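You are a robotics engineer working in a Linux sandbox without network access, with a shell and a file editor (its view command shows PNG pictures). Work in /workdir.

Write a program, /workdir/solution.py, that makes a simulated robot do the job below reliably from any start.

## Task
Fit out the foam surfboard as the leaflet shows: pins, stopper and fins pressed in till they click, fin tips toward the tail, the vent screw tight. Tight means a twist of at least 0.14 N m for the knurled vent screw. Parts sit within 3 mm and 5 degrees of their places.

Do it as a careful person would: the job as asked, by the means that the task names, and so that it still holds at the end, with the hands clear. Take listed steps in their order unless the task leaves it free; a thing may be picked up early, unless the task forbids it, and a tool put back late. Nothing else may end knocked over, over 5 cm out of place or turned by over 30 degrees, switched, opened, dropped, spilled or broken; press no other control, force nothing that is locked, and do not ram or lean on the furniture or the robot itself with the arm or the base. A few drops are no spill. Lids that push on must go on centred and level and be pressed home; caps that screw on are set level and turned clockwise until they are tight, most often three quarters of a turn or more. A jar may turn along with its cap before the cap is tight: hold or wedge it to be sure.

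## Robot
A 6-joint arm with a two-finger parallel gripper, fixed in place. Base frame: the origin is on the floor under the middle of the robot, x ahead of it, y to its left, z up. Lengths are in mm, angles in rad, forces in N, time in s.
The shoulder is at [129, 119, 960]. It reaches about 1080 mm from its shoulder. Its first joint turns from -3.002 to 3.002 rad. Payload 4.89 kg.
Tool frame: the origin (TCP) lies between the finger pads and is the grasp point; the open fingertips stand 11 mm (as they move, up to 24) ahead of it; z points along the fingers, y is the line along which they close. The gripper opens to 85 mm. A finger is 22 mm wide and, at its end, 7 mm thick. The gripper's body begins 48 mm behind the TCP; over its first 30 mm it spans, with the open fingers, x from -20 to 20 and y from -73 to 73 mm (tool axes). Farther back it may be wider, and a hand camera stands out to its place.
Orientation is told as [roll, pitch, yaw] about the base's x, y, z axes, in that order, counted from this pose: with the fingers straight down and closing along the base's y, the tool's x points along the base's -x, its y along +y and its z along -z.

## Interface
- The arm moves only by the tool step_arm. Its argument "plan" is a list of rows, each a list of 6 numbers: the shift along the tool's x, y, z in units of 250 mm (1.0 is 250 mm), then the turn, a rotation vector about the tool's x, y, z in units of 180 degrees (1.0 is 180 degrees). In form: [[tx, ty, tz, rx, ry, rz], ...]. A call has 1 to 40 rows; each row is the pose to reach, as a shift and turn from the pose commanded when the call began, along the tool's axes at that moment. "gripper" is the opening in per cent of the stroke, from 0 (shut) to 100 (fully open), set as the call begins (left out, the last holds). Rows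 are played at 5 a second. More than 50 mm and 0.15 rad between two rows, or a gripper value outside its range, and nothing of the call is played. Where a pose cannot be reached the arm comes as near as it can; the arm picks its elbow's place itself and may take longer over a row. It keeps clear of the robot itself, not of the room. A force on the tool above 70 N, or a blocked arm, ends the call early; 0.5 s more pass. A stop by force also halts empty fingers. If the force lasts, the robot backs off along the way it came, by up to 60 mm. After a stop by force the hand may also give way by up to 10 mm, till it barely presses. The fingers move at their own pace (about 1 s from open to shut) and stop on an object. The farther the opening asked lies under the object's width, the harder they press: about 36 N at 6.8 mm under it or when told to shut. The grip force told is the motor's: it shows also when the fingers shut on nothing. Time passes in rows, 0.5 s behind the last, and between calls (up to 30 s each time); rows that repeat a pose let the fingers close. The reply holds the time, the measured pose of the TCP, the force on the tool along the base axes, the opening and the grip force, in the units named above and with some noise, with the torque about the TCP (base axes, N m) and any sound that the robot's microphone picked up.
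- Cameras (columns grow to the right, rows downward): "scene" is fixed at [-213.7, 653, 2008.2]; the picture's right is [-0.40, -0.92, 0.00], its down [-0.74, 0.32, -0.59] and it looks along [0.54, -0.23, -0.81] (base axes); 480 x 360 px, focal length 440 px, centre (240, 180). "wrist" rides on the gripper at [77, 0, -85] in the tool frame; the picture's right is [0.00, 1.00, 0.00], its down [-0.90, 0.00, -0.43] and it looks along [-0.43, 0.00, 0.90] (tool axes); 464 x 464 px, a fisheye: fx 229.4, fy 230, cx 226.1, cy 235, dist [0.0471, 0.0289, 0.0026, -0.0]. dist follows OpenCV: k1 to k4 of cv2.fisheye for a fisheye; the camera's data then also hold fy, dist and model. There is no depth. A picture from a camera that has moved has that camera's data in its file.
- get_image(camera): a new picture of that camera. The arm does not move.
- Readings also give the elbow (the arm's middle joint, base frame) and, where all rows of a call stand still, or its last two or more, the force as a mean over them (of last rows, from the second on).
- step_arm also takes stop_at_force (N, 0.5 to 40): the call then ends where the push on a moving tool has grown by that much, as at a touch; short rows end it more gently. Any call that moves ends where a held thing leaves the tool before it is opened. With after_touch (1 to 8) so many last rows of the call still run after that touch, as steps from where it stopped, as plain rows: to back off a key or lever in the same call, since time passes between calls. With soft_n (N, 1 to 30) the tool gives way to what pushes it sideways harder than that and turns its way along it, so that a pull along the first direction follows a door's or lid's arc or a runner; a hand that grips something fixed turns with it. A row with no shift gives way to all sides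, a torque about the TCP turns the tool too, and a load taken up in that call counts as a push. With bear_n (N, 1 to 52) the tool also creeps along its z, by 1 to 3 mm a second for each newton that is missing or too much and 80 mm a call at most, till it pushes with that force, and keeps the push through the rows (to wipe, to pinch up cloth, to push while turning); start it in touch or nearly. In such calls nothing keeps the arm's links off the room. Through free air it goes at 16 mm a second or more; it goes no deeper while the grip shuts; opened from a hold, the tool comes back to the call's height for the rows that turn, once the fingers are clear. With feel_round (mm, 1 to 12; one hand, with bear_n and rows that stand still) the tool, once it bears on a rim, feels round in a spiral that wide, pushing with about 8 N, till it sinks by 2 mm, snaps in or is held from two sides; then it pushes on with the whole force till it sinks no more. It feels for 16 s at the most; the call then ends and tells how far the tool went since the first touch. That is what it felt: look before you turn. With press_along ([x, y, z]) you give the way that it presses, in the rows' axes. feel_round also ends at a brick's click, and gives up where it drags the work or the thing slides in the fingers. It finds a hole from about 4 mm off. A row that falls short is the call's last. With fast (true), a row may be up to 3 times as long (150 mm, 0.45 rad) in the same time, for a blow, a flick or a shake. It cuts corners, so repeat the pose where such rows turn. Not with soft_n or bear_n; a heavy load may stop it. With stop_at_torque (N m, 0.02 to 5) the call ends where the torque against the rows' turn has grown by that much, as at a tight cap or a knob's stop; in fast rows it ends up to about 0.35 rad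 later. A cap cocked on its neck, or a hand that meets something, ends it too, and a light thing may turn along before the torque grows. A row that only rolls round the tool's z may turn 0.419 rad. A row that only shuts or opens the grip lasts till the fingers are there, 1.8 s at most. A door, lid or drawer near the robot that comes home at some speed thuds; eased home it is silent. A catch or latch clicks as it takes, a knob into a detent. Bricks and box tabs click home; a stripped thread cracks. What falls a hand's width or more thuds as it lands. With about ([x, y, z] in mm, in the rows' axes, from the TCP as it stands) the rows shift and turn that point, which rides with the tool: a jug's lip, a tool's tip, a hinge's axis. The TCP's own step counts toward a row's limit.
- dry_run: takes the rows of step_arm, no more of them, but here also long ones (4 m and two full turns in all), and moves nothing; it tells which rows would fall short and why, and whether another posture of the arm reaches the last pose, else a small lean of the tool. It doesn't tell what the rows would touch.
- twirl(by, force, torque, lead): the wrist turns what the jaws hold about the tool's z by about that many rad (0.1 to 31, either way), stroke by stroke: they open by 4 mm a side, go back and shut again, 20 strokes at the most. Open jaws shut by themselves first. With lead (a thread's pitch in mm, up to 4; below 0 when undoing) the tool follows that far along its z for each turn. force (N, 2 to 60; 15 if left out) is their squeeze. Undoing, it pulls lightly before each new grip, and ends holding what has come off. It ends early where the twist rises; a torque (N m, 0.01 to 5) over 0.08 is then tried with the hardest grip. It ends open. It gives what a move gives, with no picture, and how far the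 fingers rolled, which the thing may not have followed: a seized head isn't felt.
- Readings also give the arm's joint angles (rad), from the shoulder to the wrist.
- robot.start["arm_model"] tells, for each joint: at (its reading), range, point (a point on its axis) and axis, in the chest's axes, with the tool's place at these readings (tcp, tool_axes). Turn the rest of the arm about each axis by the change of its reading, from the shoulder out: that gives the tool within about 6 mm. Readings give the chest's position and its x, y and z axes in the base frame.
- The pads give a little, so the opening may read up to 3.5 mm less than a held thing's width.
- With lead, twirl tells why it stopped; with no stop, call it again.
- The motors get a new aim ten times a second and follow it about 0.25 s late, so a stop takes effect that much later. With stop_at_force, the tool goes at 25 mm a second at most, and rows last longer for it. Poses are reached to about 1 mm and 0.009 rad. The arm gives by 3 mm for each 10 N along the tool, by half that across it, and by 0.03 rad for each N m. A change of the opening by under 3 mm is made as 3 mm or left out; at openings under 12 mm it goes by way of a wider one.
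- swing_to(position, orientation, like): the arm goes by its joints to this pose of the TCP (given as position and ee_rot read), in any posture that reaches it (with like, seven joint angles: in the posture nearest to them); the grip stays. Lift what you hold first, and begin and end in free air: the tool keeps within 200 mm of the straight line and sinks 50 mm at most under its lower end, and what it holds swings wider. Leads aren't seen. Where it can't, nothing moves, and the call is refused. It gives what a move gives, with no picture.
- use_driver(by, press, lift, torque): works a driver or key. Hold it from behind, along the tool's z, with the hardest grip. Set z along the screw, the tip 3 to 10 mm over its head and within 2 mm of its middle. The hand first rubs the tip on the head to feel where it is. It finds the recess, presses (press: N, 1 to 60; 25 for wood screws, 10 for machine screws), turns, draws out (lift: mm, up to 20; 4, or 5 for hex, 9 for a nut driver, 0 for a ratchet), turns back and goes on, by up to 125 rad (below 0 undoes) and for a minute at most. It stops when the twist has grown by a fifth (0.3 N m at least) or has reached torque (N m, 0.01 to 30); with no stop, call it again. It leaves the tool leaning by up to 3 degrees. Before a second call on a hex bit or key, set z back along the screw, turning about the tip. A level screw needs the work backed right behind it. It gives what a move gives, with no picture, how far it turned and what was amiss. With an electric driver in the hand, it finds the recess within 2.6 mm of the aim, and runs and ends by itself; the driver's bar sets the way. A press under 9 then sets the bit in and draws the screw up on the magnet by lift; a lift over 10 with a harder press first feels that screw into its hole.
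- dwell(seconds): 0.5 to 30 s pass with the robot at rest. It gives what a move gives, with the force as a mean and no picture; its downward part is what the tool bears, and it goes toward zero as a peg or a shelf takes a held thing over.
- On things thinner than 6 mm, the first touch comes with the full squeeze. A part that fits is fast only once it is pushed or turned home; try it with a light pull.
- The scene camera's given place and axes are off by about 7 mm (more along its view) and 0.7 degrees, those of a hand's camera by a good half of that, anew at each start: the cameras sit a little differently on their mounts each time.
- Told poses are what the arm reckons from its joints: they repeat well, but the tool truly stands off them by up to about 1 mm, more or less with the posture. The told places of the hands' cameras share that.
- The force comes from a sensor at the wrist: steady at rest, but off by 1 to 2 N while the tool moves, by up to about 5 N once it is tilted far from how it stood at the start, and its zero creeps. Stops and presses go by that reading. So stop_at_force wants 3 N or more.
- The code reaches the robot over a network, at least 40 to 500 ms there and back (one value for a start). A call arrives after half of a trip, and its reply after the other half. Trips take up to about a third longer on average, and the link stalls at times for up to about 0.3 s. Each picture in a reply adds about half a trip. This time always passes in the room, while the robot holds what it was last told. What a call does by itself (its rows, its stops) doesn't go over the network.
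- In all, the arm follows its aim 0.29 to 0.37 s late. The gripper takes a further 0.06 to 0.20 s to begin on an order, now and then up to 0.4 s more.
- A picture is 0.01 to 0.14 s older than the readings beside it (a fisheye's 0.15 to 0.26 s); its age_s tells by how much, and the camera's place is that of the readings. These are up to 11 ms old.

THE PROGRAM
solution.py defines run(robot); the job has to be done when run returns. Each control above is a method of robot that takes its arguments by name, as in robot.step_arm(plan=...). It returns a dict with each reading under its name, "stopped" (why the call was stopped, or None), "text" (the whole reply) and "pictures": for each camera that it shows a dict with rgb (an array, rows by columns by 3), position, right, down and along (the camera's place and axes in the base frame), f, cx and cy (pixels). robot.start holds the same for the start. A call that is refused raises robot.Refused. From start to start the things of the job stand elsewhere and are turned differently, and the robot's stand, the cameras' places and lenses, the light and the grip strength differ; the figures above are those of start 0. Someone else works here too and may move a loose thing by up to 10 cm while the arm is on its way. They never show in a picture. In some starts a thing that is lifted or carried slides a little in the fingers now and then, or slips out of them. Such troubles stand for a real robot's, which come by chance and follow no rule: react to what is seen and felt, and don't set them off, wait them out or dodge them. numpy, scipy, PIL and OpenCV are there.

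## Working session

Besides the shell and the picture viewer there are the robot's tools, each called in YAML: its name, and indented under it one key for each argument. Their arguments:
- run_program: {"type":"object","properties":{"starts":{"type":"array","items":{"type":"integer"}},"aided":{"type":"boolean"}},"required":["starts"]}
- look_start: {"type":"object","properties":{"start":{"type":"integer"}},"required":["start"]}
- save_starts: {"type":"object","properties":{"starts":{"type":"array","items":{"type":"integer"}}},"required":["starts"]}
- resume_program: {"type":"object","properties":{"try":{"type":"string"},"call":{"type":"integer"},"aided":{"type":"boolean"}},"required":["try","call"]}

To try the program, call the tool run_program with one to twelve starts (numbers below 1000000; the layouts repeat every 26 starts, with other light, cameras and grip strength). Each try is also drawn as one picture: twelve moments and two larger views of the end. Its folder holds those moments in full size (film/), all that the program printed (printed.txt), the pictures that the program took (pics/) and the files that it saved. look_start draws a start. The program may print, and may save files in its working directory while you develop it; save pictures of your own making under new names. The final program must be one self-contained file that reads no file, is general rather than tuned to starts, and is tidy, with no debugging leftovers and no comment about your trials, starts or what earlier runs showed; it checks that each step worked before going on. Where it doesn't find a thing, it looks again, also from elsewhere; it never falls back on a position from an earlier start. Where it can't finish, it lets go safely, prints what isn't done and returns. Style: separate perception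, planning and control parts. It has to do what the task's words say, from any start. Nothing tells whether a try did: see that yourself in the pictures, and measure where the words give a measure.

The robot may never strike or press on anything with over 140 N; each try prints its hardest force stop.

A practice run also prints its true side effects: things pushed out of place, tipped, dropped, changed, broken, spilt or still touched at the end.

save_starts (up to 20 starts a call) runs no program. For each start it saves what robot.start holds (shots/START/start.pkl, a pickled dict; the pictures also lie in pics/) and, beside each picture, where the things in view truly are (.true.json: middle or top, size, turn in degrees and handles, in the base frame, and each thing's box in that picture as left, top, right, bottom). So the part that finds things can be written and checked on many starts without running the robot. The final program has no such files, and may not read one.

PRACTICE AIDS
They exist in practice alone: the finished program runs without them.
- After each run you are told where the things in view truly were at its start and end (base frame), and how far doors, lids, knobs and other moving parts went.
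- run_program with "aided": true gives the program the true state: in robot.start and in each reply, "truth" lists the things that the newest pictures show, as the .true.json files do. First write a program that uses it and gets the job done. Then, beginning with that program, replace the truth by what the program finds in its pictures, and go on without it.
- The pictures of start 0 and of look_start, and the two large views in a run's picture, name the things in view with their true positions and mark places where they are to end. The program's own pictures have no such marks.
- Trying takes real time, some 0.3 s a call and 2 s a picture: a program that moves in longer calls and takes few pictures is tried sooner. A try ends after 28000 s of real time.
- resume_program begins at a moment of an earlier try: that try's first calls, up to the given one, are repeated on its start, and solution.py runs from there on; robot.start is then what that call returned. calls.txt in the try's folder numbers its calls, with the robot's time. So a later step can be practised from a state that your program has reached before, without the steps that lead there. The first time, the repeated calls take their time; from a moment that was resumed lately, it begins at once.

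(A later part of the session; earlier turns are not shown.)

```bash
cd /workdir && cat src/3_*.py src/4_*.py src/5_*.py
```

```text
# =============================================================================
# Perception: pictures
# =============================================================================

FAR = 5000.0


def ramp(values, zero, one):
    return np.clip((values - zero) / (one - zero), 0, 1)


class Camera:
    """The wrist camera's lens, and what is learnt about its mount and its colours."""

    def __init__(self, picture):
        self.focal = np.array([picture["f"], picture.get("fy", picture["f"])])
        self.centre = np.array([picture["cx"], picture["cy"]])
        self.distortion = np.r_[np.asarray(picture["dist"], float)[::-1], 1.0]
        self.size = np.array(picture["rgb"].shape[1::-1])
        self.mount = np.eye(4)
        self.white = np.full(3, 220, np.float32)

    def pixels(self, rays):
        radius = np.hypot(rays[..., 0], rays[..., 1]) + 1e-9
        angle = np.arctan2(radius, rays[..., 2])
        scale = angle * np.polyval(self.distortion, angle ** 2) / radius
        return rays[..., :2] * scale[..., None] * self.focal + self.centre

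    def rays(self, pixels):
        flat = (pixels - self.centre) / self.focal
        radius = np.linalg.norm(flat, axis=-1, keepdims=True)
        angles = np.linspace(0, 1.5, 600)
        angle = np.interp(radius, angles * np.polyval(self.distortion, angles ** 2), angles)
        return np.concatenate([unit(flat) * np.sin(angle), np.cos(angle)], axis=-1)

    def covers(self, pixels):
        """Whether pixels lie in the picture and inside the fisheye's circle."""
        inside = ((pixels >= 3) & (pixels <= self.size - 4)).all(axis=-1)
        return inside & (np.linalg.norm(pixels - self.centre, axis=-1) < 0.55 * self.size[0])


class View:
    """One picture with the poses of the camera and the tool that took it."""

    def __init__(self, camera, picture, frame, tool, opening):
        self.camera, self.tool, self.opening = camera, tool, opening
        self.rgb = picture["rgb"].astype(np.float32)
        axes = np.column_stack([picture["right"], picture["down"], picture["along"]])
        self.told = inverse(frame) @ pose(picture["position"], Rotation.from_matrix(axes).as_matrix())
        self.pose = self.told @ camera.mount
        self.maps = {}

    @property
    def eye(self):
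        return self.pose[:3, 3]

    def project(self, points):
        return self.camera.pixels((points - self.eye) @ self.pose[:3, :3])

    def rays(self, pixels):
        return self.camera.rays(pixels) @ self.pose[:3, :3].T

    @cached_property
    def hand(self):
        return [solid.placed(self.tool) for solid in hand_solids(self.opening)]

    def depths(self, solids=()):
        """For each pixel, how far the view is free of the hand and of these solids."""
        width, height = self.camera.size
        pixels = lattice((1.5, 1.5), (width - 2.5, height - 2.5), 4).transpose(1, 0, 2)
        rays = self.rays(pixels)
        depth = np.where(self.camera.covers(pixels), FAR, 0)
        for solid, margin in [(s, 2.0) for s in self.hand] + [(s, 0.0) for s in solids]:
            depth = np.minimum(depth, solid.entry(self.eye, rays, margin))
        return cv2.resize(depth.astype(np.float32), (width, height), interpolation=cv2.INTER_NEAREST)

    @cached_property
    def clear(self):
        """1 where the picture shows the room, 0 where it shows the hand or nothing."""
        return (self.depths() == FAR).astype(np.float32)

    def sees(self, pixels):
        return sample(self.clear, pixels) > 0.9

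    def likeness(self, colour):
        if colour not in self.maps:
            white = self.camera.white
            balanced = np.minimum(cv2.GaussianBlur(self.rgb, (0, 0), 0.7) / white, 255 / white.max())
            self.maps[colour] = colour_likeness(balanced, colour).astype(np.float32)
        return self.maps[colour]


def sample(image, pixels):
    """The image's values at any array of pixel positions."""
    flat = pixels.reshape(-1, 2)
    count = len(flat)
    rows = np.zeros((count // 512 + 1, 512, 2), np.float32)
    rows.reshape(-1, 2)[:count] = flat
    values = cv2.remap(image, rows, None, cv2.INTER_LINEAR)
    return values.reshape(-1, *image.shape[2:])[:count].reshape(pixels.shape[:-1] + image.shape[2:])


def colour_likeness(rgb, colour):
    """From 0 to 1: how much each pixel looks like a part's colour; the deck is (1, 1, 1)."""
    red, green, blue = np.moveaxis(np.log(rgb + 0.035), -1, 0)
    warm, yellow = red - green, green - blue
    if colour == "red":
        return ramp(warm - yellow, 0.15, 0.4) * ramp(warm, 0.25, 0.45)
    if colour == "brass":
        return (ramp(yellow - 1.5 * warm, 0.15, 0.35) * ramp(warm, -0.15, -0.03)
                * ramp(warm - 0.3 * yellow, 0.28, 0.15))
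    if colour == "orange":
        return (ramp(warm - 0.33 * np.minimum(yellow, 0.8), 0.17, 0.28)
                * ramp(warm - yellow, 0.6, 0.35))
    if colour == "green":
        return ramp(warm, -0.03, -0.15) * ramp(yellow, 0.08, 0.22)
    if colour == "teal":
        return ramp(warm - 0.6 * yellow, -0.03, -0.14) * ramp(yellow, 0.42, 0.3) * ramp(yellow, -0.24, -0.14)
    return ramp(rgb.max(axis=-1), 0.62, 0.48) * ramp(warm + yellow, 0.38, 0.2) * ramp(warm, -0.25, -0.12)


# =============================================================================
# Perception: the board, and the camera's mount
# =============================================================================

def deck_pattern():
    """Points of the deck in and around its openings, and whether each is bare white."""
    around = [(math.cos(a), math.sin(a)) for a in np.arange(8) * math.pi / 4]
    dark = [np.add(ring, np.multiply(way, 9)) for ring in (VENT_RING, LEASH_RING) for way in around]
    bare = [np.add(ring, np.multiply(way, 27)) for ring in (VENT_RING, LEASH_RING) for way in around]
    for spot, x in itertools.product(POCKETS.values(), (-42, -14, 14, 42)):
        dark += [np.add(spot, (x, y)) for y in (-7, 7)]
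        bare += [np.add(spot, (x, y)) for y in (-20, 20)]
    bare += [(x, y) for x in (20, 80, 200) for y in (-60, 60)]
    points = np.column_stack([dark + bare, np.zeros(len(dark) + len(bare))])
    return points, np.arange(len(points)) >= len(dark)


def board_pose(numbers):
    return pose(numbers[:3], turn(Z * numbers[3]))


def spot_board(view, heights):
    """The board's pose from one picture, or None: its pattern is tried round each green spot."""
    points, bare = deck_pattern()
    blue = cv2.GaussianBlur(view.rgb[..., 2], (0, 0), 1.0)
    shade = np.minimum(blue / (cv2.dilate(blue, np.ones((31, 31))) + 1), 0.9)

    def match(spots):
        pixels = view.project(spots)
        weight = view.sees(pixels) + 1e-6
        weight /= weight.sum(axis=-1, keepdims=True)
        seen, meant = (v - (v * weight).sum(axis=-1, keepdims=True) for v in (sample(shade, pixels), bare))
        spread = np.sqrt((weight * seen ** 2).sum(axis=-1) * (weight * meant ** 2).sum(axis=-1))
        share = (weight > 1e-4).mean(axis=-1)
        return (weight * seen * meant).sum(axis=-1) / (spread + 1e-3) * np.minimum(1, share / 0.8)

    count, _, stats, centres = cv2.connectedComponentsWithStats(
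        (view.likeness("green") * view.clear > 0.5).astype(np.uint8))
    yaws = np.arange(240) * math.pi / 120
    turned = np.array([(points - (*LEASH_RING, 0)) @ turn(Z * yaw).T for yaw in yaws])
    best, found = 0.68, None
    for index in sorted(range(1, count), key=lambda i: -stats[i, cv2.CC_STAT_AREA])[:10]:
        ray = view.rays(centres[index])
        if stats[index, cv2.CC_STAT_AREA] < 15 or ray[2] > -0.4:
            continue
        rings = view.eye + np.outer((heights - view.eye[2]) / ray[2], ray)
        scores = match(rings[:, None, None] + turned)
        level, yaw = np.unravel_index(scores.argmax(), scores.shape)
        guess = np.r_[rings[level] - turn(Z * yaws[yaw]) @ (*LEASH_RING, 0), yaws[yaw]]
        fit = minimize(lambda numbers: -match(place(board_pose(numbers), points)), guess,
                       method="Nelder-Mead",
                       options={"initial_simplex": guess + np.eye(5, 4) * (4, 4, 8, 0.02), "maxfev": 150})
        if -fit.fun > best:
            best, found = -fit.fun, board_pose(fit.x)
    return found


def find_circle(view, centre, radius, reach):
    """The pixel at the middle of a dark disc of the deck that lies near `centre`, or None."""
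    blue, step = np.ascontiguousarray(view.rgb[..., 2]), 0.5
    half = round(1.5 * radius + 1)
    disc = np.linalg.norm(lattice((-half, -half), (half, half), step), axis=-1) > radius
    span = np.array([half + reach, half + reach, 0])
    patch = sample(blue, view.project(centre + lattice(-span, span, step)[:, :, 0]))
    scores = cv2.matchTemplate(patch, disc.astype(np.float32), cv2.TM_CCOEFF_NORMED)
    if scores.max() < 0.7:
        return None
    centre = centre + np.r_[np.array(np.unravel_index(scores.argmax(), scores.shape)) * step - reach, 0]
    angles = np.arange(32) * math.pi / 16
    spokes = np.column_stack([np.cos(angles), np.sin(angles), np.zeros(32)])
    radii = radius + np.arange(-25, 26) / 10
    terms = spokes + Z
    for _ in range(2):
        pixels = view.project(centre + spokes[:, None] * radii[:, None])
        if not view.sees(pixels).all():
            return None
        rise = ndimage.gaussian_filter1d(sample(blue, pixels), 5, axis=1, order=1, mode="nearest")
        edges = radii[rise.argmax(axis=1)]
        fit = least_squares(lambda x: terms @ x - edges, (0, 0, radius), loss="soft_l1", f_scale=0.2)
        centre = centre + (*fit.x[:2], 0)
    return view.project(centre) if fit.fun.std() < 0.5 else None


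def calibrate(views):
    """Fit the board's pose and the camera's mount to the deck's holes and rings.

    The views are in the frame of a rough guess at the board. Gives both poses,
    or None if too few circles agree.
    """
    circles = np.array(CIRCLES, float)
    centres = circles * (1, 1, 0)
    camera = views[0].camera
    looseness = np.array([50, 50, 50, 0.5, 8, 8, 8, 0.02, 0.02, 0.02])
    numbers = np.zeros(10)

    def mounted(numbers):
        for view in views:
            view.pose = nudged(view.told @ camera.mount, numbers[4:])
        return place(board_pose(numbers), centres)

    def misses(numbers):
        spots = mounted(numbers)
        shown = {view: view.project(spots) for view in views}
        errors = [shown[view][index] - pixel for view, index, pixel in sightings]
        return np.r_[np.ravel(errors), 0.3 * numbers / looseness]

    for reach in (18, 6, 3):
        spots = mounted(numbers)
        sightings = [(view, index, find_circle(view, spots[index], circles[index, 2], reach))
                     for view in views for index in range(len(circles))]
        sightings = [sighting for sighting in sightings if sighting[2] is not None]
        if len(sightings) < 2.5 * len(views):
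            return None
        for scale in (3.0, 0.4):
            fit = least_squares(misses, numbers, loss="cauchy", f_scale=scale, x_scale=looseness)
            numbers = fit.x
    if len(sightings) < 4 * len(views) or np.median(np.abs(fit.fun)) > 0.4:
        return None
    return board_pose(numbers), nudged(camera.mount, numbers[4:])


def deck_white(views):
    """The colour of the bare deck; its hue is taken where the picture is not burnt out."""
    points, bare = deck_pattern()
    colours = []
    for view in views:
        pixels = view.project(points[bare])
        colours.append(sample(view.rgb, pixels)[view.sees(pixels)])
    colours = np.vstack(colours)
    peaks = colours.max(axis=1)
    sound = colours[peaks <= max(245, np.percentile(peaks, 10))]
    return (np.median(sound / sound[:, 2:], axis=0) * np.median(colours[:, 2])).astype(np.float32)


# =============================================================================
# Perception: the parts
# =============================================================================

GOOD_FIT = 0.6


@dataclass
class Fit:
    pose: np.ndarray
    quality: float  # the share of the visible outline that lies on edges of the right colour
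    doubt: float    # how far it could still be shifted along its x or y

    @property
    def good(self):
        return self.quality > GOOD_FIT and self.doubt < 1.5


def visible_outline(part, view, others):
    """The points of a part's silhouette that nothing hides, and the way out at each in the picture."""
    solids = part.solids
    points, ways = [], []
    for solid in solids:
        rim, way = solid.outline(view.eye, 2.0 / view.camera.focal[0])
        free = np.ones(len(rim), bool)
        for other in solids:
            if other is not solid:
                free &= np.isinf(other.entry(view.eye, rim + 0.5 * way - view.eye, 0.3))
        points.append(rim[free])
        ways.append(way[free])
    points, ways = np.vstack(points), np.vstack(ways)
    pixels = view.project(points)
    free = view.camera.covers(pixels)
    if part.may_be_sunk:
        free &= place(inverse(part.pose), points)[:, 2] > -0.5
    for other in view.hand + list(others):
        free &= other.entry(view.eye, points - view.eye, 1.0) > 0.995
    return points[free], unit(view.project(points + 0.2 * ways) - pixels)[free]


def find_edges(view, colour, pixels, ways, reach):
    """Along each way: how many pixels off the part's colour ends, and how clearly it does."""
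    offsets = np.arange(-reach - 3, reach + 3.1, 0.5)
    lines = pixels[:, None] + ways[:, None] * offsets[:, None]
    across = (ways @ [[0, 1], [-1, 0]])[:, None]
    colours = sum(sample(view.rgb, lines + k * across) for k in (-1, 0, 1)) / 3
    slope = ndimage.gaussian_filter1d(colours, 1.4, axis=1, order=1)
    contrast = np.linalg.norm(slope / (colours.mean(axis=1, keepdims=True) + 15), axis=-1)[:, 6:-6]
    like = ndimage.uniform_filter1d(sample(view.likeness(colour), lines), 3, axis=1)
    ending = np.clip(like[:, 2:-10] - like[:, 10:-2], 0, 1)
    offsets = offsets[6:-6]
    best = (contrast * (ending + 0.05) * (1 - 0.4 * (offsets / reach) ** 2))[:, 1:-1].argmax(axis=1) + 1
    rows = np.arange(len(best))
    before, peak, after = (contrast[rows, best + k] for k in (-1, 0, 1))
    refined = np.clip(0.5 * (after - before) / np.maximum(2 * peak - before - after, 1e-6), -1, 1)
    return offsets[best] + 0.5 * refined, ramp(ending[rows, best], 0.05, 0.5) * ramp(peak, 0.005, 0.03)


def fit_part(part, views, slack, others=(), reaches=(7, 5, 3, 2, 2), axes=None):
    """Move a part's model onto its outline in the views.

    `slack` says how far it may be from where it is thought to be: three shifts
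    and three turns, along its own axes or those given.
    """
    axes = part.pose if axes is None else axes
    slack, change = np.asarray(slack, float), np.zeros(6)

    def moved(change):
        return nudged(axes, change) @ inverse(axes) @ part.pose

    for reach in reaches:
        current = replace(part, pose=moved(change))
        probes = [moved(change + step) @ inverse(current.pose) for step in np.eye(6) * 1e-3]
        rows = []
        for view in views:
            points, ways = visible_outline(current, view, others)
            if len(points):
                pixels = view.project(points)
                slopes = [((view.project(place(probe, points)) - pixels) * ways).sum(axis=1) * 1e3
                          for probe in probes]
                rows.append(np.column_stack([*slopes, *find_edges(view, part.kind.colour, pixels, ways, reach)]))
        if not rows:
            return Fit(part.pose, 0.0, FAR)
        rows = np.vstack(rows)
        slopes, offsets, clarity = rows[:, :6], rows[:, 6], rows[:, 7]
        step = np.zeros(6)
        for scale in (reach, reach / 2, reach / 3, reach / 3):
            weights = clarity / (1 + ((offsets - slopes @ step) / scale) ** 2)
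            step = np.linalg.solve(slopes.T * weights @ slopes + np.diag(slack ** -2.0),
                                   slopes.T @ (weights * offsets) - change / slack ** 2)
        change += step
    support = clarity * ramp(np.abs(offsets - slopes @ step), 1.6, 0.8)
    firmness = support @ np.minimum(slopes[:, :2] ** 2, 4) + slack[:2] ** -2.0
    return Fit(moved(change), float(support.sum() / max(len(support), 16)), float(firmness.min() ** -0.5))


def slack_of(kind, shift, tilt, spin):
    return np.array([shift, shift, shift, tilt, tilt, 1e-4 if kind.form == "plug" else spin])


def levelled(kind, frame):
    """The pose at the nearest tilt that the part can rest at."""
    up = frame[2, :3]
    ups = np.array([turn(rest)[2] for rest in kind.rests])
    if kind.form == "plug":
        ups = ups[:, 2:] * Z + np.abs(ups[:, :1]) * unit(up * (1, 1, 0))
    return frame @ pose(rotation=swing(ups[(ups @ up).argmax()], up))


def settled(kind, frame, height):
    """The pose in which a part comes to rest on a level surface."""
    level = levelled(kind, frame)
    return shifted(level, Z * (height - place(level, kind.corners)[:, 2].min()))


def fit_resting(part, views, others):
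    """Fit a part whose tilt is unknown.

    A tilt that it can rest at is preferred, most of all where shadows blur the outline: down on the bench,
    and round a black box.
    """
    kind = part.kind
    free = fit_part(part, views, slack_of(kind, 8, 0.1, 0.2), others)
    if free.quality < 0.4 * GOOD_FIT:
        return free
    if free.quality < 0.85:
        free = fit_part(Part(kind, free.pose), views, slack_of(kind, 8, 0.15, 0.2), others)
    resting = Part(kind, levelled(kind, free.pose))
    level = fit_part(resting, views, slack_of(kind, 6, 1e-3, 0.1), others, (4, 3, 2, 2))
    allowance = 0.25 if level.good and (kind is BOX or free.pose[2, 3] < -20) else 0.07
    return level if level.quality > free.quality - allowance else free


def plausible(part, solids, floors):
    """Whether a part rests on something, and is sunk into nothing but a holder or an opening of the deck."""
    points = place(part.pose, part.kind.skin)
    if part.position[2] < -20:
        sunk = part.kind is not BOX
    else:
        sunk = any(math.dist(part.position[:2], spot) < 25 for spot in OPENINGS)
    if gap_to(solids + floors, part.exposed if sunk else points).min() < -5:
        return False
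    gaps, lowered = (gap_to(solids + floors, points - Z * fall) for fall in (0, 9))
    return not floors or bool((lowered < np.minimum(gaps, 0) - 1).any())


class ColourVolume:
    """A stretch of space with what several views show of each of its cells."""

    def __init__(self, views, low, high, step, solids, floors):
        self.views, self.solids, self.floors, self.step = views, solids, floors, step
        counts = np.ceil(np.subtract(high, low) / step)
        self.cells = lattice(low, low + counts * step, step).astype(np.float32)
        self.pixels = [view.project(self.cells).astype(np.float32) for view in views]
        self.visible = [np.linalg.norm(self.cells - view.eye, axis=-1) < sample(view.depths(solids), pixels) + 4
                        for view, pixels in zip(views, self.pixels)]

    def likeness(self, colour):
        total = sum(sample(view.likeness(colour), pixels) * visible
                    for view, pixels, visible in zip(self.views, self.pixels, self.visible))
        return (total / np.maximum(sum(self.visible), 2)) ** 2

    def guesses(self, kind, rests):
        """Poses at which the part's shape stands out in its colour, the likeliest first."""
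        likeness = self.likeness(kind.colour)
        seeds = np.argwhere(likeness > 0.3)
        seeds = seeds[::len(seeds) // 40000 + 1]
        if not len(seeds):
            return []
        border = math.ceil(np.linalg.norm(np.ptp(kind.corners, axis=0) + 24) / self.step)
        likeness = np.pad(likeness, border, mode="edge")
        strides = np.array(likeness.strides) // likeness.itemsize
        starts = (seeds + border) @ strides

        def mean_at(points):
            return likeness.ravel()[starts[:, None] + np.rint(points / self.step).astype(int) @ strides].mean(axis=1)

        found = []
        for rest in map(turn, rests):
            inside, outside = probes(kind, rest[2, 2] > 0.9)
            middle = inside.mean(axis=0)
            span, step = {"plug": (360, 20), "box": (180, 7.5), "fin": (360, 7.5)}[kind.form]
            round_about_z = kind.form == "plug" and abs(rest[2, 2]) > 0.99
            rotations = [turn(Z * math.radians(yaw)) @ rest for yaw in np.arange(0, 1 if round_about_z else span, step)]
            scores = np.array([mean_at((inside - middle) @ r.T) - 0.7 * mean_at((outside - middle) @ r.T)
                               for r in rotations])
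            best, which = scores.max(axis=0), scores.argmax(axis=0)
            while best.max() > 0.12:
                index = best.argmax()
                rotation, centre = rotations[which[index]], self.cells[tuple(seeds[index])]
                found.append((best[index], pose(centre - rotation @ middle, rotation)))
                best[np.linalg.norm(seeds - seeds[index], axis=1) * self.step < 18] = 0
        return [frame for _, frame in sorted(found, key=lambda item: -item[0])]

    def fits(self, kind, rests, known, wanted):
        """Good fits of parts of a kind that are not among the known ones."""
        fits, certain = [], []

        def is_new(frame):
            return not any(overlap(Part(kind, frame), other) for other in known + certain)

        for guess in filter(is_new, self.guesses(kind, rests)[:6 * wanted + 5 * len(rests) ** 2]):
            fit = fit_resting(Part(kind, guess), self.views, self.solids)
            if fit.good and is_new(fit.pose) and plausible(Part(kind, fit.pose), self.solids, self.floors):
                fits.append(fit)
                if fit.quality > 0.9:
                    certain.append(Part(kind, fit.pose))
            if len(certain) == wanted:
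                break
        return fits


def probes(kind, sunk):
    """Points inside a part, and points close round it; if it may be sunk, only those above its origin."""
    points = lattice(kind.corners.min(axis=0) - 12, kind.corners.max(axis=0) + 12, 2).reshape(-1, 3)
    points = np.random.default_rng(0).permutation(points[points[:, 2] > 0] if sunk else points)
    gaps = gap_to(kind.solids, points)
    return points[gaps < -1][:70], points[(gaps > 4) & (gaps < 9)][:70]


def find_parts(volumes, kind, rests, known, wanted):
    """New parts of a kind, the best fits first; the search ends when `wanted` of them are certain."""
    fits = [fit for volume in volumes for fit in volume.fits(kind, rests, known, wanted)]
    parts = []
    for fit in sorted(fits, key=lambda fit: -fit.quality):
        part = Part(kind, fit.pose)
        if not any(overlap(part, other) for other in known + parts):
            parts.append(part)
    return parts


def overlap(part, other):
    """Whether two parts of one kind are so close that they must be the same."""
    return part.kind is other.kind and (
        min(gap_to(other.solids, part.middle), gap_to(part.solids, other.middle)) < 6)
```

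```bash
cd /workdir && cat src/6_*.py
```

```text
# =============================================================================
# Planning
# =============================================================================

# Where on the pads a part may be held: how far to the side, and how far from their tips.
PAD_SPOTS = [(0, 8), (0, 5), (-6, 8), (6, 8), (-6, 4), (6, 4), (-9, 9), (9, 9), (0, 3),
             (-9, 3), (9, 3), (0, 1), (-6, 1), (6, 1)]


def upright(position, yaw=0.0):
    """A tool pose with the fingers straight down."""
    return pose(position, turn(Z * yaw) @ DOWN)


def tool_yaw(tool):
    """The turn about the vertical that, with the smallest tilt after it, gives a tool's pose."""
    x, y = tool[:3, 0], tool[:3, 1]
    return math.atan2(-x[1] - y[0], y[1] - x[0])


def aimed(target, away, yaw, tilt):
    """A tool pose `away` mm from a target that it points at, tilted by a rotation vector."""
    rotation = turn(tilt) @ turn(Z * yaw) @ DOWN
    return pose(np.asarray(target) - away * rotation[:, 2], rotation)


class Linkage:
    """Where the arm's wrist stands for a pose of the tool, and whether it gets there."""

    def __init__(self, model, chest):
        points, axes = np.array(model["point"]) + chest, np.array(model["axis"])
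        tcp, side = np.array(model["tcp"]) + chest, axes[1]
        self.hub = points[0]
        self.offset = (tcp - points[0]) @ side
        self.length = (tcp - points[5]) @ axes[6]
        self.stub = (points[5] - tcp) @ axes[5]
        self.span = np.linalg.norm(np.cross(np.diff(points[[1, 3, 4]], axis=0), side), axis=1).sum()
        self.roll_limit = model["range"][-1][1]

    def wrist(self, tools):
        """The three wrist joints' centres and the last joint's angle, for an array of poses."""
        along = tools[..., :3, 2]
        last = tools[..., :3, 3] - self.length * along
        out = last - self.hub
        radius = np.maximum(np.hypot(out[..., 0], out[..., 1]), abs(self.offset) + 1)
        azimuth = np.arctan2(out[..., 1], out[..., 0]) - np.arcsin(self.offset / radius)
        side = np.stack([-np.sin(azimuth), np.cos(azimuth), np.zeros_like(azimuth)], axis=-1)
        back = unit(np.cross(side, along))
        middle = last + self.stub * back
        across = tools[..., :3, 0]
        roll = np.arctan2((np.cross(back, across) * along).sum(axis=-1), (back * across).sum(axis=-1))
        return np.stack([last, middle, middle - self.offset * side], axis=-2), roll

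    def stretch(self, tools):
        """How far the two long links must reach."""
        return np.linalg.norm(self.wrist(tools)[0][..., 2, :] - self.hub, axis=-1)

    def reaches(self, tools):
        stretch, (joints, roll) = self.stretch(tools), self.wrist(tools)
        side = unit(joints[..., 1, :] - joints[..., 2, :])
        locked = np.abs((side * tools[..., :3, 2]).sum(axis=-1)) > 0.96     # two wrist axes in line
        return (stretch < self.span - 3) & (stretch > 200) & (np.abs(roll) < self.roll_limit - 0.08) & ~locked

    def drawn_in(self, tool):
        """The pose, moved toward the robot as far as is needed to reach it."""
        inward = unit((self.hub - tool[:3, 3]) * (1, 1, 0))
        while self.stretch(tool) > self.span - 6 and np.hypot(*(self.hub - tool[:3, 3])[:2]) > 300:
            tool = shifted(tool, 3 * inward)
        return tool

    def line(self, start, end, step, turn_step=0.13):
        """Poses on a straight way, turning the way round that the last joint allows."""
        tilts = [turn_vector(swing(-Z, tool[:3, 2])) for tool in (start, end)]
        yaws = [tool_yaw(start), tool_yaw(end)]
        rolls = self.wrist(np.array([start, end]))[1]
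        spin = wrap(yaws[1] - yaws[0] + rolls[1] - rolls[0]) - (rolls[1] - rolls[0])
        angle = abs(spin) + np.linalg.norm(tilts[1] - tilts[0])
        count = max(1, math.ceil(distance(start, end) / step), math.ceil(angle / turn_step))
        return [pose((1 - share) * start[:3, 3] + share * end[:3, 3],
                     turn((1 - share) * tilts[0] + share * tilts[1]) @ turn(Z * (yaws[0] + share * spin)) @ DOWN)
                for share in np.arange(1, count + 1) / count]


@dataclass
class Grasp:
    """A way to take hold of a part."""
    start: np.ndarray   # the part's pose
    hold: np.ndarray    # the tool's pose in the part's frame
    width: float
    cost: float = 0.0
    loose: bool = False
    scrapes: bool = False   # the fingertips must close along the surface that the part lies on
    run_in: float = 0.0     # over this length the hand comes in along its fingers, not from above

    @property
    def tool(self):
        return self.start @ self.hold

    @property
    def opening(self):
        return opening_for(self.width) if self.width else 0.0


@dataclass
class Move:
    """A grasp, and the pose to leave the part in."""
    manner: str         # "fit", "stick" (loosely into a hole), "lay" (on the deck), "drag" or "slide"
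    grasp: Grasp
    goal: np.ndarray


def opening_for(width):
    return float(np.clip(width + 13, 32, FULL_OPENING))


def grasps_of(part):
    """Every grasp with the jaws closing about level, the plainest first."""
    kind, frame = part.kind, part.pose
    if kind.form == "plug" and abs(frame[2, 2]) < 0.999:
        level = unit(np.cross(Z, frame[:3, 2]))
        frame = pose(frame[:3, 3], np.column_stack([np.cross(level, frame[:3, 2]), level, frame[:3, 2]]))
    rolls = (0, -0.1, 0.1, -0.2, 0.2) if kind.form == "box" and part.stands else (0,)
    angles = list(itertools.product(np.arange(-7, 8) * 0.17, rolls))
    tilts = Rotation.from_euler("YX", angles).as_matrix()
    grasps = []
    for start, grip, sign in itertools.product(kind.alike(frame), kind.grips, (1, -1)):
        axis, up = sign * unit(np.array(grip.axis, float)), start[2, :3]
        mirrored = sign < 0 and kind.symmetry > 1 and not axis[2]
        steep = abs(axis @ up) > {"plug": 0.05, "box": 0.5, "fin": 0.8}[kind.form]
        if mirrored or steep or np.dot(grip.point, up) < -7.5:
            continue
        down = -Y * math.copysign(1, up[1]) if grip.thin else unit(axis * (axis @ up) - up)
        for (pitch, roll), rotation in zip(angles, np.column_stack([np.cross(axis, down), axis, down]) @ tilts):
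            for rank, (side, depth) in enumerate(PAD_SPOTS):
                if grip.thin and (pitch or side):
                    continue
                hold = pose(grip.point + rotation @ (side, 0, depth - fingertip(grip.width)), rotation)
                cost = grip.cost + pitch ** 2 + 3 * abs(roll) + rank / 20 + abs(tool_yaw(start @ hold)) / 8
                grasps.append(Grasp(start, hold, grip.width, cost, grip.loose, scrapes=grip.thin and depth < 5))
    return sorted(grasps, key=lambda grasp: grasp.cost)


def touches_of(part):
    """Ways to set the tips of the shut fingers on top of a flat part, the plainest first."""
    spots = {"plug": [], "fin": [(-9, 0, 33), (-22, 0, 55), (0, 0, 10)],
             "box": [(x, y, 4) for x in (0, -50, 50) for y in (0, -9, 9)]}[part.kind.form]
    tilts = [0 * X] + [turn(Z * k * math.pi / 4) @ X * angle for angle in (0.3, 0.6) for k in range(8)]
    touches = []
    for rank, spot in enumerate(spots):
        above = place(part.pose, np.array(spot)) + Z * 100
        top = above - Z * min(solid.entry(above, -Z) for solid in part.solids)
        for tilt, yaw in itertools.product(tilts, np.arange(-4, 5) * math.pi / 6):
            slant = np.linalg.norm(tilt)
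            tool = aimed(top + Z * (5 + 13 * slant), fingertip(0), yaw, tilt)
            touches.append(Grasp(part.pose, inverse(part.pose) @ tool, 0, rank / 5 + slant + abs(yaw) / 8))
    return sorted(touches, key=lambda touch: touch.cost)


class Planner:
    """Knows what stands where, and finds grasps and routes that keep clear of it."""

    ROOMY = 20.0
    RISES = (0, 10, 22, 36, 52, 70, 95, 125)

    def __init__(self, linkage):
        self.linkage, self.parts = linkage, []
        self.bench, self.floors, self.unseen = None, [], []

    def learn_bench(self):
        """Infer the bench, the tray and the rack from the parts that stand on them."""
        self.bench = min(place(part.pose, part.kind.corners)[:, 2].min() for part in self.parts)
        self.floors = [block((-900, -900, self.bench - 99), (900, 900, self.bench))]
        for form, rim in (("plug", (20, 20, 0)), ("fin", (8, 18, 0))):
            group = [part for part in self.parts if part.kind.form == form]
            feet = np.vstack([place(part.pose, part.kind.corners[np.abs(part.kind.corners[:, 2]) < 1])
                              for part in group])
            top = np.median([part.position[2] for part in group]) - 0.5
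            self.floors.append(block((*(feet.min(axis=0) - rim)[:2], self.bench - 9),
                                     (*(feet.max(axis=0) + rim)[:2], top)))
            for part in group:
                part.home = part.pose
        for side in (-1, 1):
            # The bench beyond the parts has not been looked at; behind the tray the leaflet leans back.
            tray = [part.position[0] for part in self.parts if part.kind.form == "plug" and part.position[1] * side > 0]
            front = max(tray) + 72 if tray else 350
            self.unseen.append(Solid([(x, side * y, self.bench + z) for y in (215, 900)
                                      for z in (0, 280) for x in (front + 0.35 * z, 900)]))

    def solids(self, skip=None):
        """Everything that can hide a part."""
        return [BOARD] + [solid for part in self.parts if part is not skip and not part.held for solid in part.solids]

    def obstacles(self, skip=None, wary=0.0):
        """Solids, each with the room that is to be left round it; `wary` is that round the unseen."""
        loose = [(solid, 0.0 if lean(part.pose) < 0.05 and abs(part.position[2]) < 2 else 1.5)
                 for part in self.parts if part is not skip and not part.held for solid in part.solids]
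        return loose + [(solid, 0.0) for solid in [BOARD] + self.floors] + [(solid, wary) for solid in self.unseen]

    def room(self, balls, radii, obstacles):
        """The smallest gap between each set of balls and the obstacles, up to ROOMY."""
        gaps = np.full(len(balls), self.ROOMY)
        reach = radii[:, None] + self.ROOMY
        lows, highs = balls - reach, balls + reach
        lowest, highest = lows.min(axis=1), highs.max(axis=1)
        for solid, margin in obstacles:
            low, high = solid.bounds
            sets = np.flatnonzero(((highest > low) & (lowest < high)).all(axis=1))
            which, ball = np.nonzero(((highs[sets] > low) & (lows[sets] < high)).all(axis=2))
            np.minimum.at(gaps, sets[which], solid.gap(balls[sets[which], ball]) - radii[ball] - margin)
        return gaps

    def hand_room(self, tools, opening, obstacles, load=None):
        """The room round the hand, the wrist and a load (given in the tool's frame)."""
        tools = np.array(tools)
        points, radii = hand_balls(round(opening))
        if load is not None:
            points = np.vstack([points, place(load.pose, load.kind.skin)])
        balls = points @ tools[:, :3, :3].transpose(0, 2, 1) + tools[:, None, :3, 3]
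        radii = np.r_[radii, np.zeros(len(points) - len(radii)), 62, 62, 62]
        return self.room(np.hstack([balls, self.linkage.wrist(tools)[0]]), radii, obstacles)

    def part_room(self, kind, poses, obstacles):
        return self.room(np.array([place(frame, kind.skin) for frame in poses]), np.zeros(len(kind.skin)), obstacles)

    def accessible(self, tools, opening, obstacles, margin=0.8, run_in=0):
        """The indices of those tool poses that can be come down to from above.

        The last `run_in` mm of the way are along the fingers.
        """
        tools = np.array(tools)
        for first in range(0, len(tools), 48):
            batch = np.arange(first, min(first + 48, len(tools)))
            batch = batch[self.linkage.reaches(tools[batch])]
            for rise in self.RISES:
                if len(batch):
                    back = min(rise, run_in)
                    raised = [shifted(tool, Z * (rise - back) - tool[:3, 2] * back) for tool in tools[batch]]
                    batch = batch[self.hand_room(raised, opening, obstacles) > margin + min(rise / 5, 2)]
            yield from batch

    def route(self, start, goal, opening, load=None):
        """Waypoints up, across and down again; None if there is no way.

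        The way is no higher than it must be, and a load goes round what it would have to be lifted far over.
        """
        obstacles = self.obstacles(wary=-12)

        def room(first, second):
            return self.hand_room([first] + self.linkage.line(first, second, 10), opening, obstacles, load).min()

        snug = min(3, *self.hand_room([start, goal], opening, obstacles, load)) - 1.5
        lowest = max(start[2, 3], goal[2, 3])
        options = [(rise, None) for rise in np.arange(0, 340 - min(lowest, 250), 8)]
        if load is not None:
            options += [(rise, turn(Z * k * math.pi / 4) @ X * 250) for rise in range(0, 40, 8) for k in range(8)]
        for rise, detour in sorted(options, key=lambda option: option[0] + 40 * (option[1] is not None)):
            way = [self.linkage.drawn_in(shifted(tool, Z * (lowest + rise - tool[2, 3]))) for tool in (start, goal)]
            if detour is not None:
                way.insert(1, shifted(way[1], detour))
                if not self.linkage.reaches(way[1]):
                    continue
            if (all(room(*leg) > 10 for leg in zip(way, way[1:]))
                    and min(room(start, way[0]), room(way[-1], goal)) > snug):
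                return way + [goal]
        return None

    def way_out(self, tool, opening, obstacles):
        """Two poses by which to draw the open hand away from a part, and the room along them."""
        back = -tool[:3, 2]
        level = unit(back * (1, 1, 0.2))
        obstacles = [(solid, 0.0) for solid, _ in obstacles]
        ways = []
        for first, second in ((12 * Z, Z), (12 * back, back), (12 * back, Z), (8 * back, Z), (4 * back, Z),
                              (12 * level, level)):
            bend = self.linkage.drawn_in(shifted(tool, first))
            end = self.linkage.drawn_in(shifted(bend, second * 45))
            tools = self.linkage.line(tool, bend, 4) + self.linkage.line(bend, end, 5)
            ways.append(([bend, end], self.hand_room(tools, opening, obstacles).min()))
        return max(ways, key=lambda way: min(way[1], 1.5))

    def vantage(self, eye, opening):
        """An upright pose of the tool with the camera at `eye`, or as near to it as there is room for."""
        shifts = sorted(lattice((-60, 0, 0), (0, 0, 285), 15).reshape(-1, 3), key=np.linalg.norm)
        tools = np.array([self.linkage.drawn_in(upright(eye + shift - DOWN @ CAMERA)) for shift in shifts])
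        usable = self.linkage.reaches(tools) & (self.hand_room(tools, opening, self.obstacles()) > 12)
        return tools[usable.argmax() if usable.any() else -1]

    # ---- choosing what to do with a part ------------------------------------

    def liftable(self, kind, frame, obstacles, margin=2):
        lifted = [shifted(frame, Z * rise) for rise in range(round(kind.depth) + 4, 110, 10)]
        return self.part_room(kind, lifted, obstacles).min() > margin

    def open_grasps(self, part, grasps, run_in=0):
        """Those of the grasps that the hand has room for, width by width."""
        obstacles = self.obstacles(skip=part) + [(solid, 0.0) for solid in part.solids]
        others = [(solid, 0.0) for solid in self.solids(skip=part)[1:]]
        grasps = [grasp for grasp in grasps
                  if not grasp.scrapes or self.hand_room([shifted(grasp.tool, -Z * 6)], grasp.width, others) > 1]
        for width in dict.fromkeys(grasp.width for grasp in grasps):
            same = [grasp for grasp in grasps if grasp.width == width]
            tools = [grasp.tool for grasp in same]
            for index in self.accessible(tools, same[0].opening, obstacles, run_in=run_in):
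                yield replace(same[index], run_in=run_in)

    def fitting_move(self, part, seat):
        """Take an upright part from straight above, if it can be lifted and put in like that."""
        kind, obstacles = part.kind, self.obstacles(skip=part)
        if not part.stands or not self.liftable(kind, part.pose, obstacles):
            return None
        holds = [pose((grip.point[0], 0, kind.tips + fingertip(kind.width)), DOWN)
                 for grip in kind.grips if grip.cost < 0.3 and not grip.loose]
        grasps = [Grasp(start, hold, kind.width) for start in kind.alike(part.pose) for hold in holds
                  if kind.form == "fin" or abs(tool_yaw(start @ hold)) < 2.2]
        grasps.sort(key=lambda grasp: abs(tool_yaw(grasp.tool)) + abs(grasp.hold[0, 3]) / 100)
        for grasp in self.open_grasps(part, grasps):
            goals = sorted(kind.alike(seat.pose), key=lambda goal: abs(tool_yaw(goal @ grasp.hold)))
            tools = [shifted(goal @ grasp.hold, Z * 6) for goal in goals]
            for index in self.accessible(tools, grasp.opening, obstacles):
                return Move("fit", grasp, goals[index])
        return None

    def roomy_shifts(self, part, support, beside):
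        """Shifts, shortest first, after which a part is still well on its support and can be lifted.

        It should then be open to a plain grasp too, but a part that lies under something need only come out.
        """
        kind, top = part.kind, support.bounds[1][2]
        flat = Part(kind, settled(kind, part.pose, top))
        bare = [(solid, 0.0) for solid in [support] + flat.solids]
        plain = next((grasp for grasp in grasps_of(flat)
                      if self.hand_room([grasp.tool], grasp.opening, bare) > 0.8), None)
        core = place(flat.pose, 0.7 * kind.corners) * (1, 1, 0) + Z * (top - 2)
        rearmost = min(DECK[0][0] + 5, core[:, 0].min() - 1)
        shifts = sorted(lattice((-140, -140, 0), (140, 140, 0), 10).reshape(-1, 3), key=np.linalg.norm)[1:]
        shifts = [shift for shift in shifts
                  if support.gap(core + shift).max() < 0 and min(core[:, 0] + shift[0]) > rearmost]

        def freeing(shifts, count):
            free = (shift for shift in shifts if self.liftable(kind, shifted(part.pose, shift), beside, 6))
            return list(itertools.islice(free, count))

        roomy = []
        if plain is not None:
            tools = [shifted(plain.tool, shift) for shift in shifts]
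            roomy = freeing((shifts[index] for index in self.accessible(tools, plain.opening, beside, 5)), 100)
        return roomy if self.liftable(kind, part.pose, beside) else roomy + freeing(shifts, 30)

    def shifting_move(self, part):
        """Move a part that is hemmed in to where the hand has room: in the fingers, or else under their tips."""
        kind, obstacles = part.kind, self.obstacles(skip=part)
        support = BOARD if part.middle[2] > -20 else self.floors[0]
        beside = [(solid, margin) for solid, margin in obstacles if solid is not support]
        snug = min(3, self.part_room(kind, [part.pose], beside)[0] - 1)
        ways = [[shift * share + 2 * Z for share in np.linspace(0, 1, 14)]
                for shift in self.roomy_shifts(part, support, beside)]
        rooms = np.array([self.part_room(kind, [shifted(part.pose, step) for step in way], beside).min()
                          for way in ways])
        order = np.argsort(-np.minimum(rooms, snug), kind="stable")
        # Under the fingertips a part can give way to what it brushes against.
        for manner, grasps, run_ins, least in (("drag", grasps_of(part), (0, 52), snug),
                                               ("slide", touches_of(part), (0,), -9)):
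            grasps = [grasp for run_in in run_ins
                      for grasp in itertools.islice(self.open_grasps(part, grasps, run_in), 16)]
            for way, grasp in itertools.product([ways[index] for index in order if rooms[index] > least], grasps):
                tools = np.array([shifted(grasp.tool, step) for step in way])
                if (self.linkage.reaches(tools).all() and self.hand_room(tools, grasp.width, obstacles).min() > 1
                        and list(self.accessible(tools[-1:], grasp.opening, obstacles))):
                    return Move(manner, grasp, shifted(grasp.start, way[-1] - way[0]))
        return None

    def turning_move(self, part, manner, goals, height=0.0):
        """Take a part with the hand leaning one way, and let it go at a goal leaning the other."""
        obstacles, grasps = self.obstacles(skip=part), grasps_of(part)
        if not goals or not grasps or not self.liftable(part.kind, part.pose, obstacles):
            return None
        ends = np.array([shifted(goal, Z * height) for goal in goals])
        steepest = 1.6 if part.kind.form == "fin" else 1.27     # how far the tool may lean from the vertical

        def slants(grasp):
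            return np.arccos(np.clip(-ends[:, 2, :3] @ grasp.hold[:3, 2], -1, 1))

        grasps = [grasp for grasp in grasps
                  if slants(grasp).min() < steepest and not (grasp.loose and manner == "stick")]
        grasps.sort(key=lambda grasp: grasp.cost + slants(grasp).min() ** 2)
        for grasp in self.open_grasps(part, grasps):
            tools, slant = ends @ grasp.hold, slants(grasp)
            order = np.argsort(slant ** 2 + np.abs(self.linkage.wrist(tools)[1]) / 8)
            order = order[slant[order] < steepest]
            for index in order[list(itertools.islice(self.accessible(tools[order], grasp.opening, obstacles), 3))]:
                left = [(solid, 0.0) for solid in Part(part.kind, ends[index]).solids]
                if self.way_out(tools[index], grasp.opening, obstacles + left)[1] > 0.5:
                    return Move(manner, grasp, goals[index])
        return None

    def sticking_move(self, part, seat):
        """Stand a fallen plug or fin loosely in a hole that takes it: best in its own seat."""
        kind = part.kind
        if kind is BOX:
            return None
        holes = [seat.pose, part.home]
        if kind is VENT:
            holes = [part.home, pose((*LEASH_RING, 0))]     # the thread bars its own hole
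        elif kind.form == "fin":
            holes[1:1] = [pose((*spot, FLANGE), turn(Z * yaw)) for yaw in (0, math.pi) for spot in POCKETS.values()]
        others = [other.pose for other in self.parts if other is not part and other.kind is not BOX]
        holes = [hole for hole in holes if hole is not None and all(distance(hole, other) > 12 for other in others)]
        moves = (self.turning_move(part, "stick", kind.alike(hole), kind.depth - 9) for hole in holes)
        return next(filter(None, moves), None)

    def lay_goals(self, part, tilt, fall):
        """Poses at a given tilt over clear spots of the deck, other than the one that the part is in."""
        kind, goals = part.kind, []
        for spot, sign, step in itertools.product(FLAT_SPOTS, (1, -1), range(12)):
            rotation = turn(Z * step * math.pi / 6) @ turn(sign * tilt)
            middle = rotation @ Z * kind.height / 2
            goals.append(pose((*(spot - middle[:2]), fall - (kind.corners @ rotation[2]).min()), rotation))
        others = [(solid, 0.0) for solid in self.solids(skip=part)[1:]]
        rooms = self.part_room(kind, [shifted(goal, -Z * fall) for goal in goals], others)
        return [goal for goal, room in zip(goals, rooms)
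                if room > 15 and (distance(goal, part.pose) > 25 or goal[:3, 2] @ part.pose[:3, 2] < 0.95)]

    def could_stick(self, part, frame, seat):
        """Whether a part could be stood in a hole if it lay at the given pose."""
        laid, ahead = replace(part, pose=frame), copy(self)
        ahead.parts = [laid if other is part else other for other in self.parts]
        return ahead.sticking_move(laid, seat) is not None

    def laying_move(self, part, seat):
        """Put a part down on the deck, as near to upright as it can be turned."""
        for rank, (tilt, fall) in enumerate(part.kind.lays):
            goals = self.lay_goals(part, tilt, fall)
            for _ in range(12):
                move = self.turning_move(part, "lay", goals)
                if move is None:
                    break
                if part.kind is BOX or rank > 0 or self.could_stick(part, move.goal, seat):
                    return move
                goals = [goal for goal in goals if goal is not move.goal]
        return None

    def next_move(self, part, seat):
        """What to do with a part to bring it nearer to its seat; None if nothing can be done."""
        if part.stands:
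            return (self.fitting_move(part, seat) or self.shifting_move(part)
                    or self.sticking_move(part, seat) or self.laying_move(part, seat))
        return self.sticking_move(part, seat) or self.laying_move(part, seat) or self.shifting_move(part)
```

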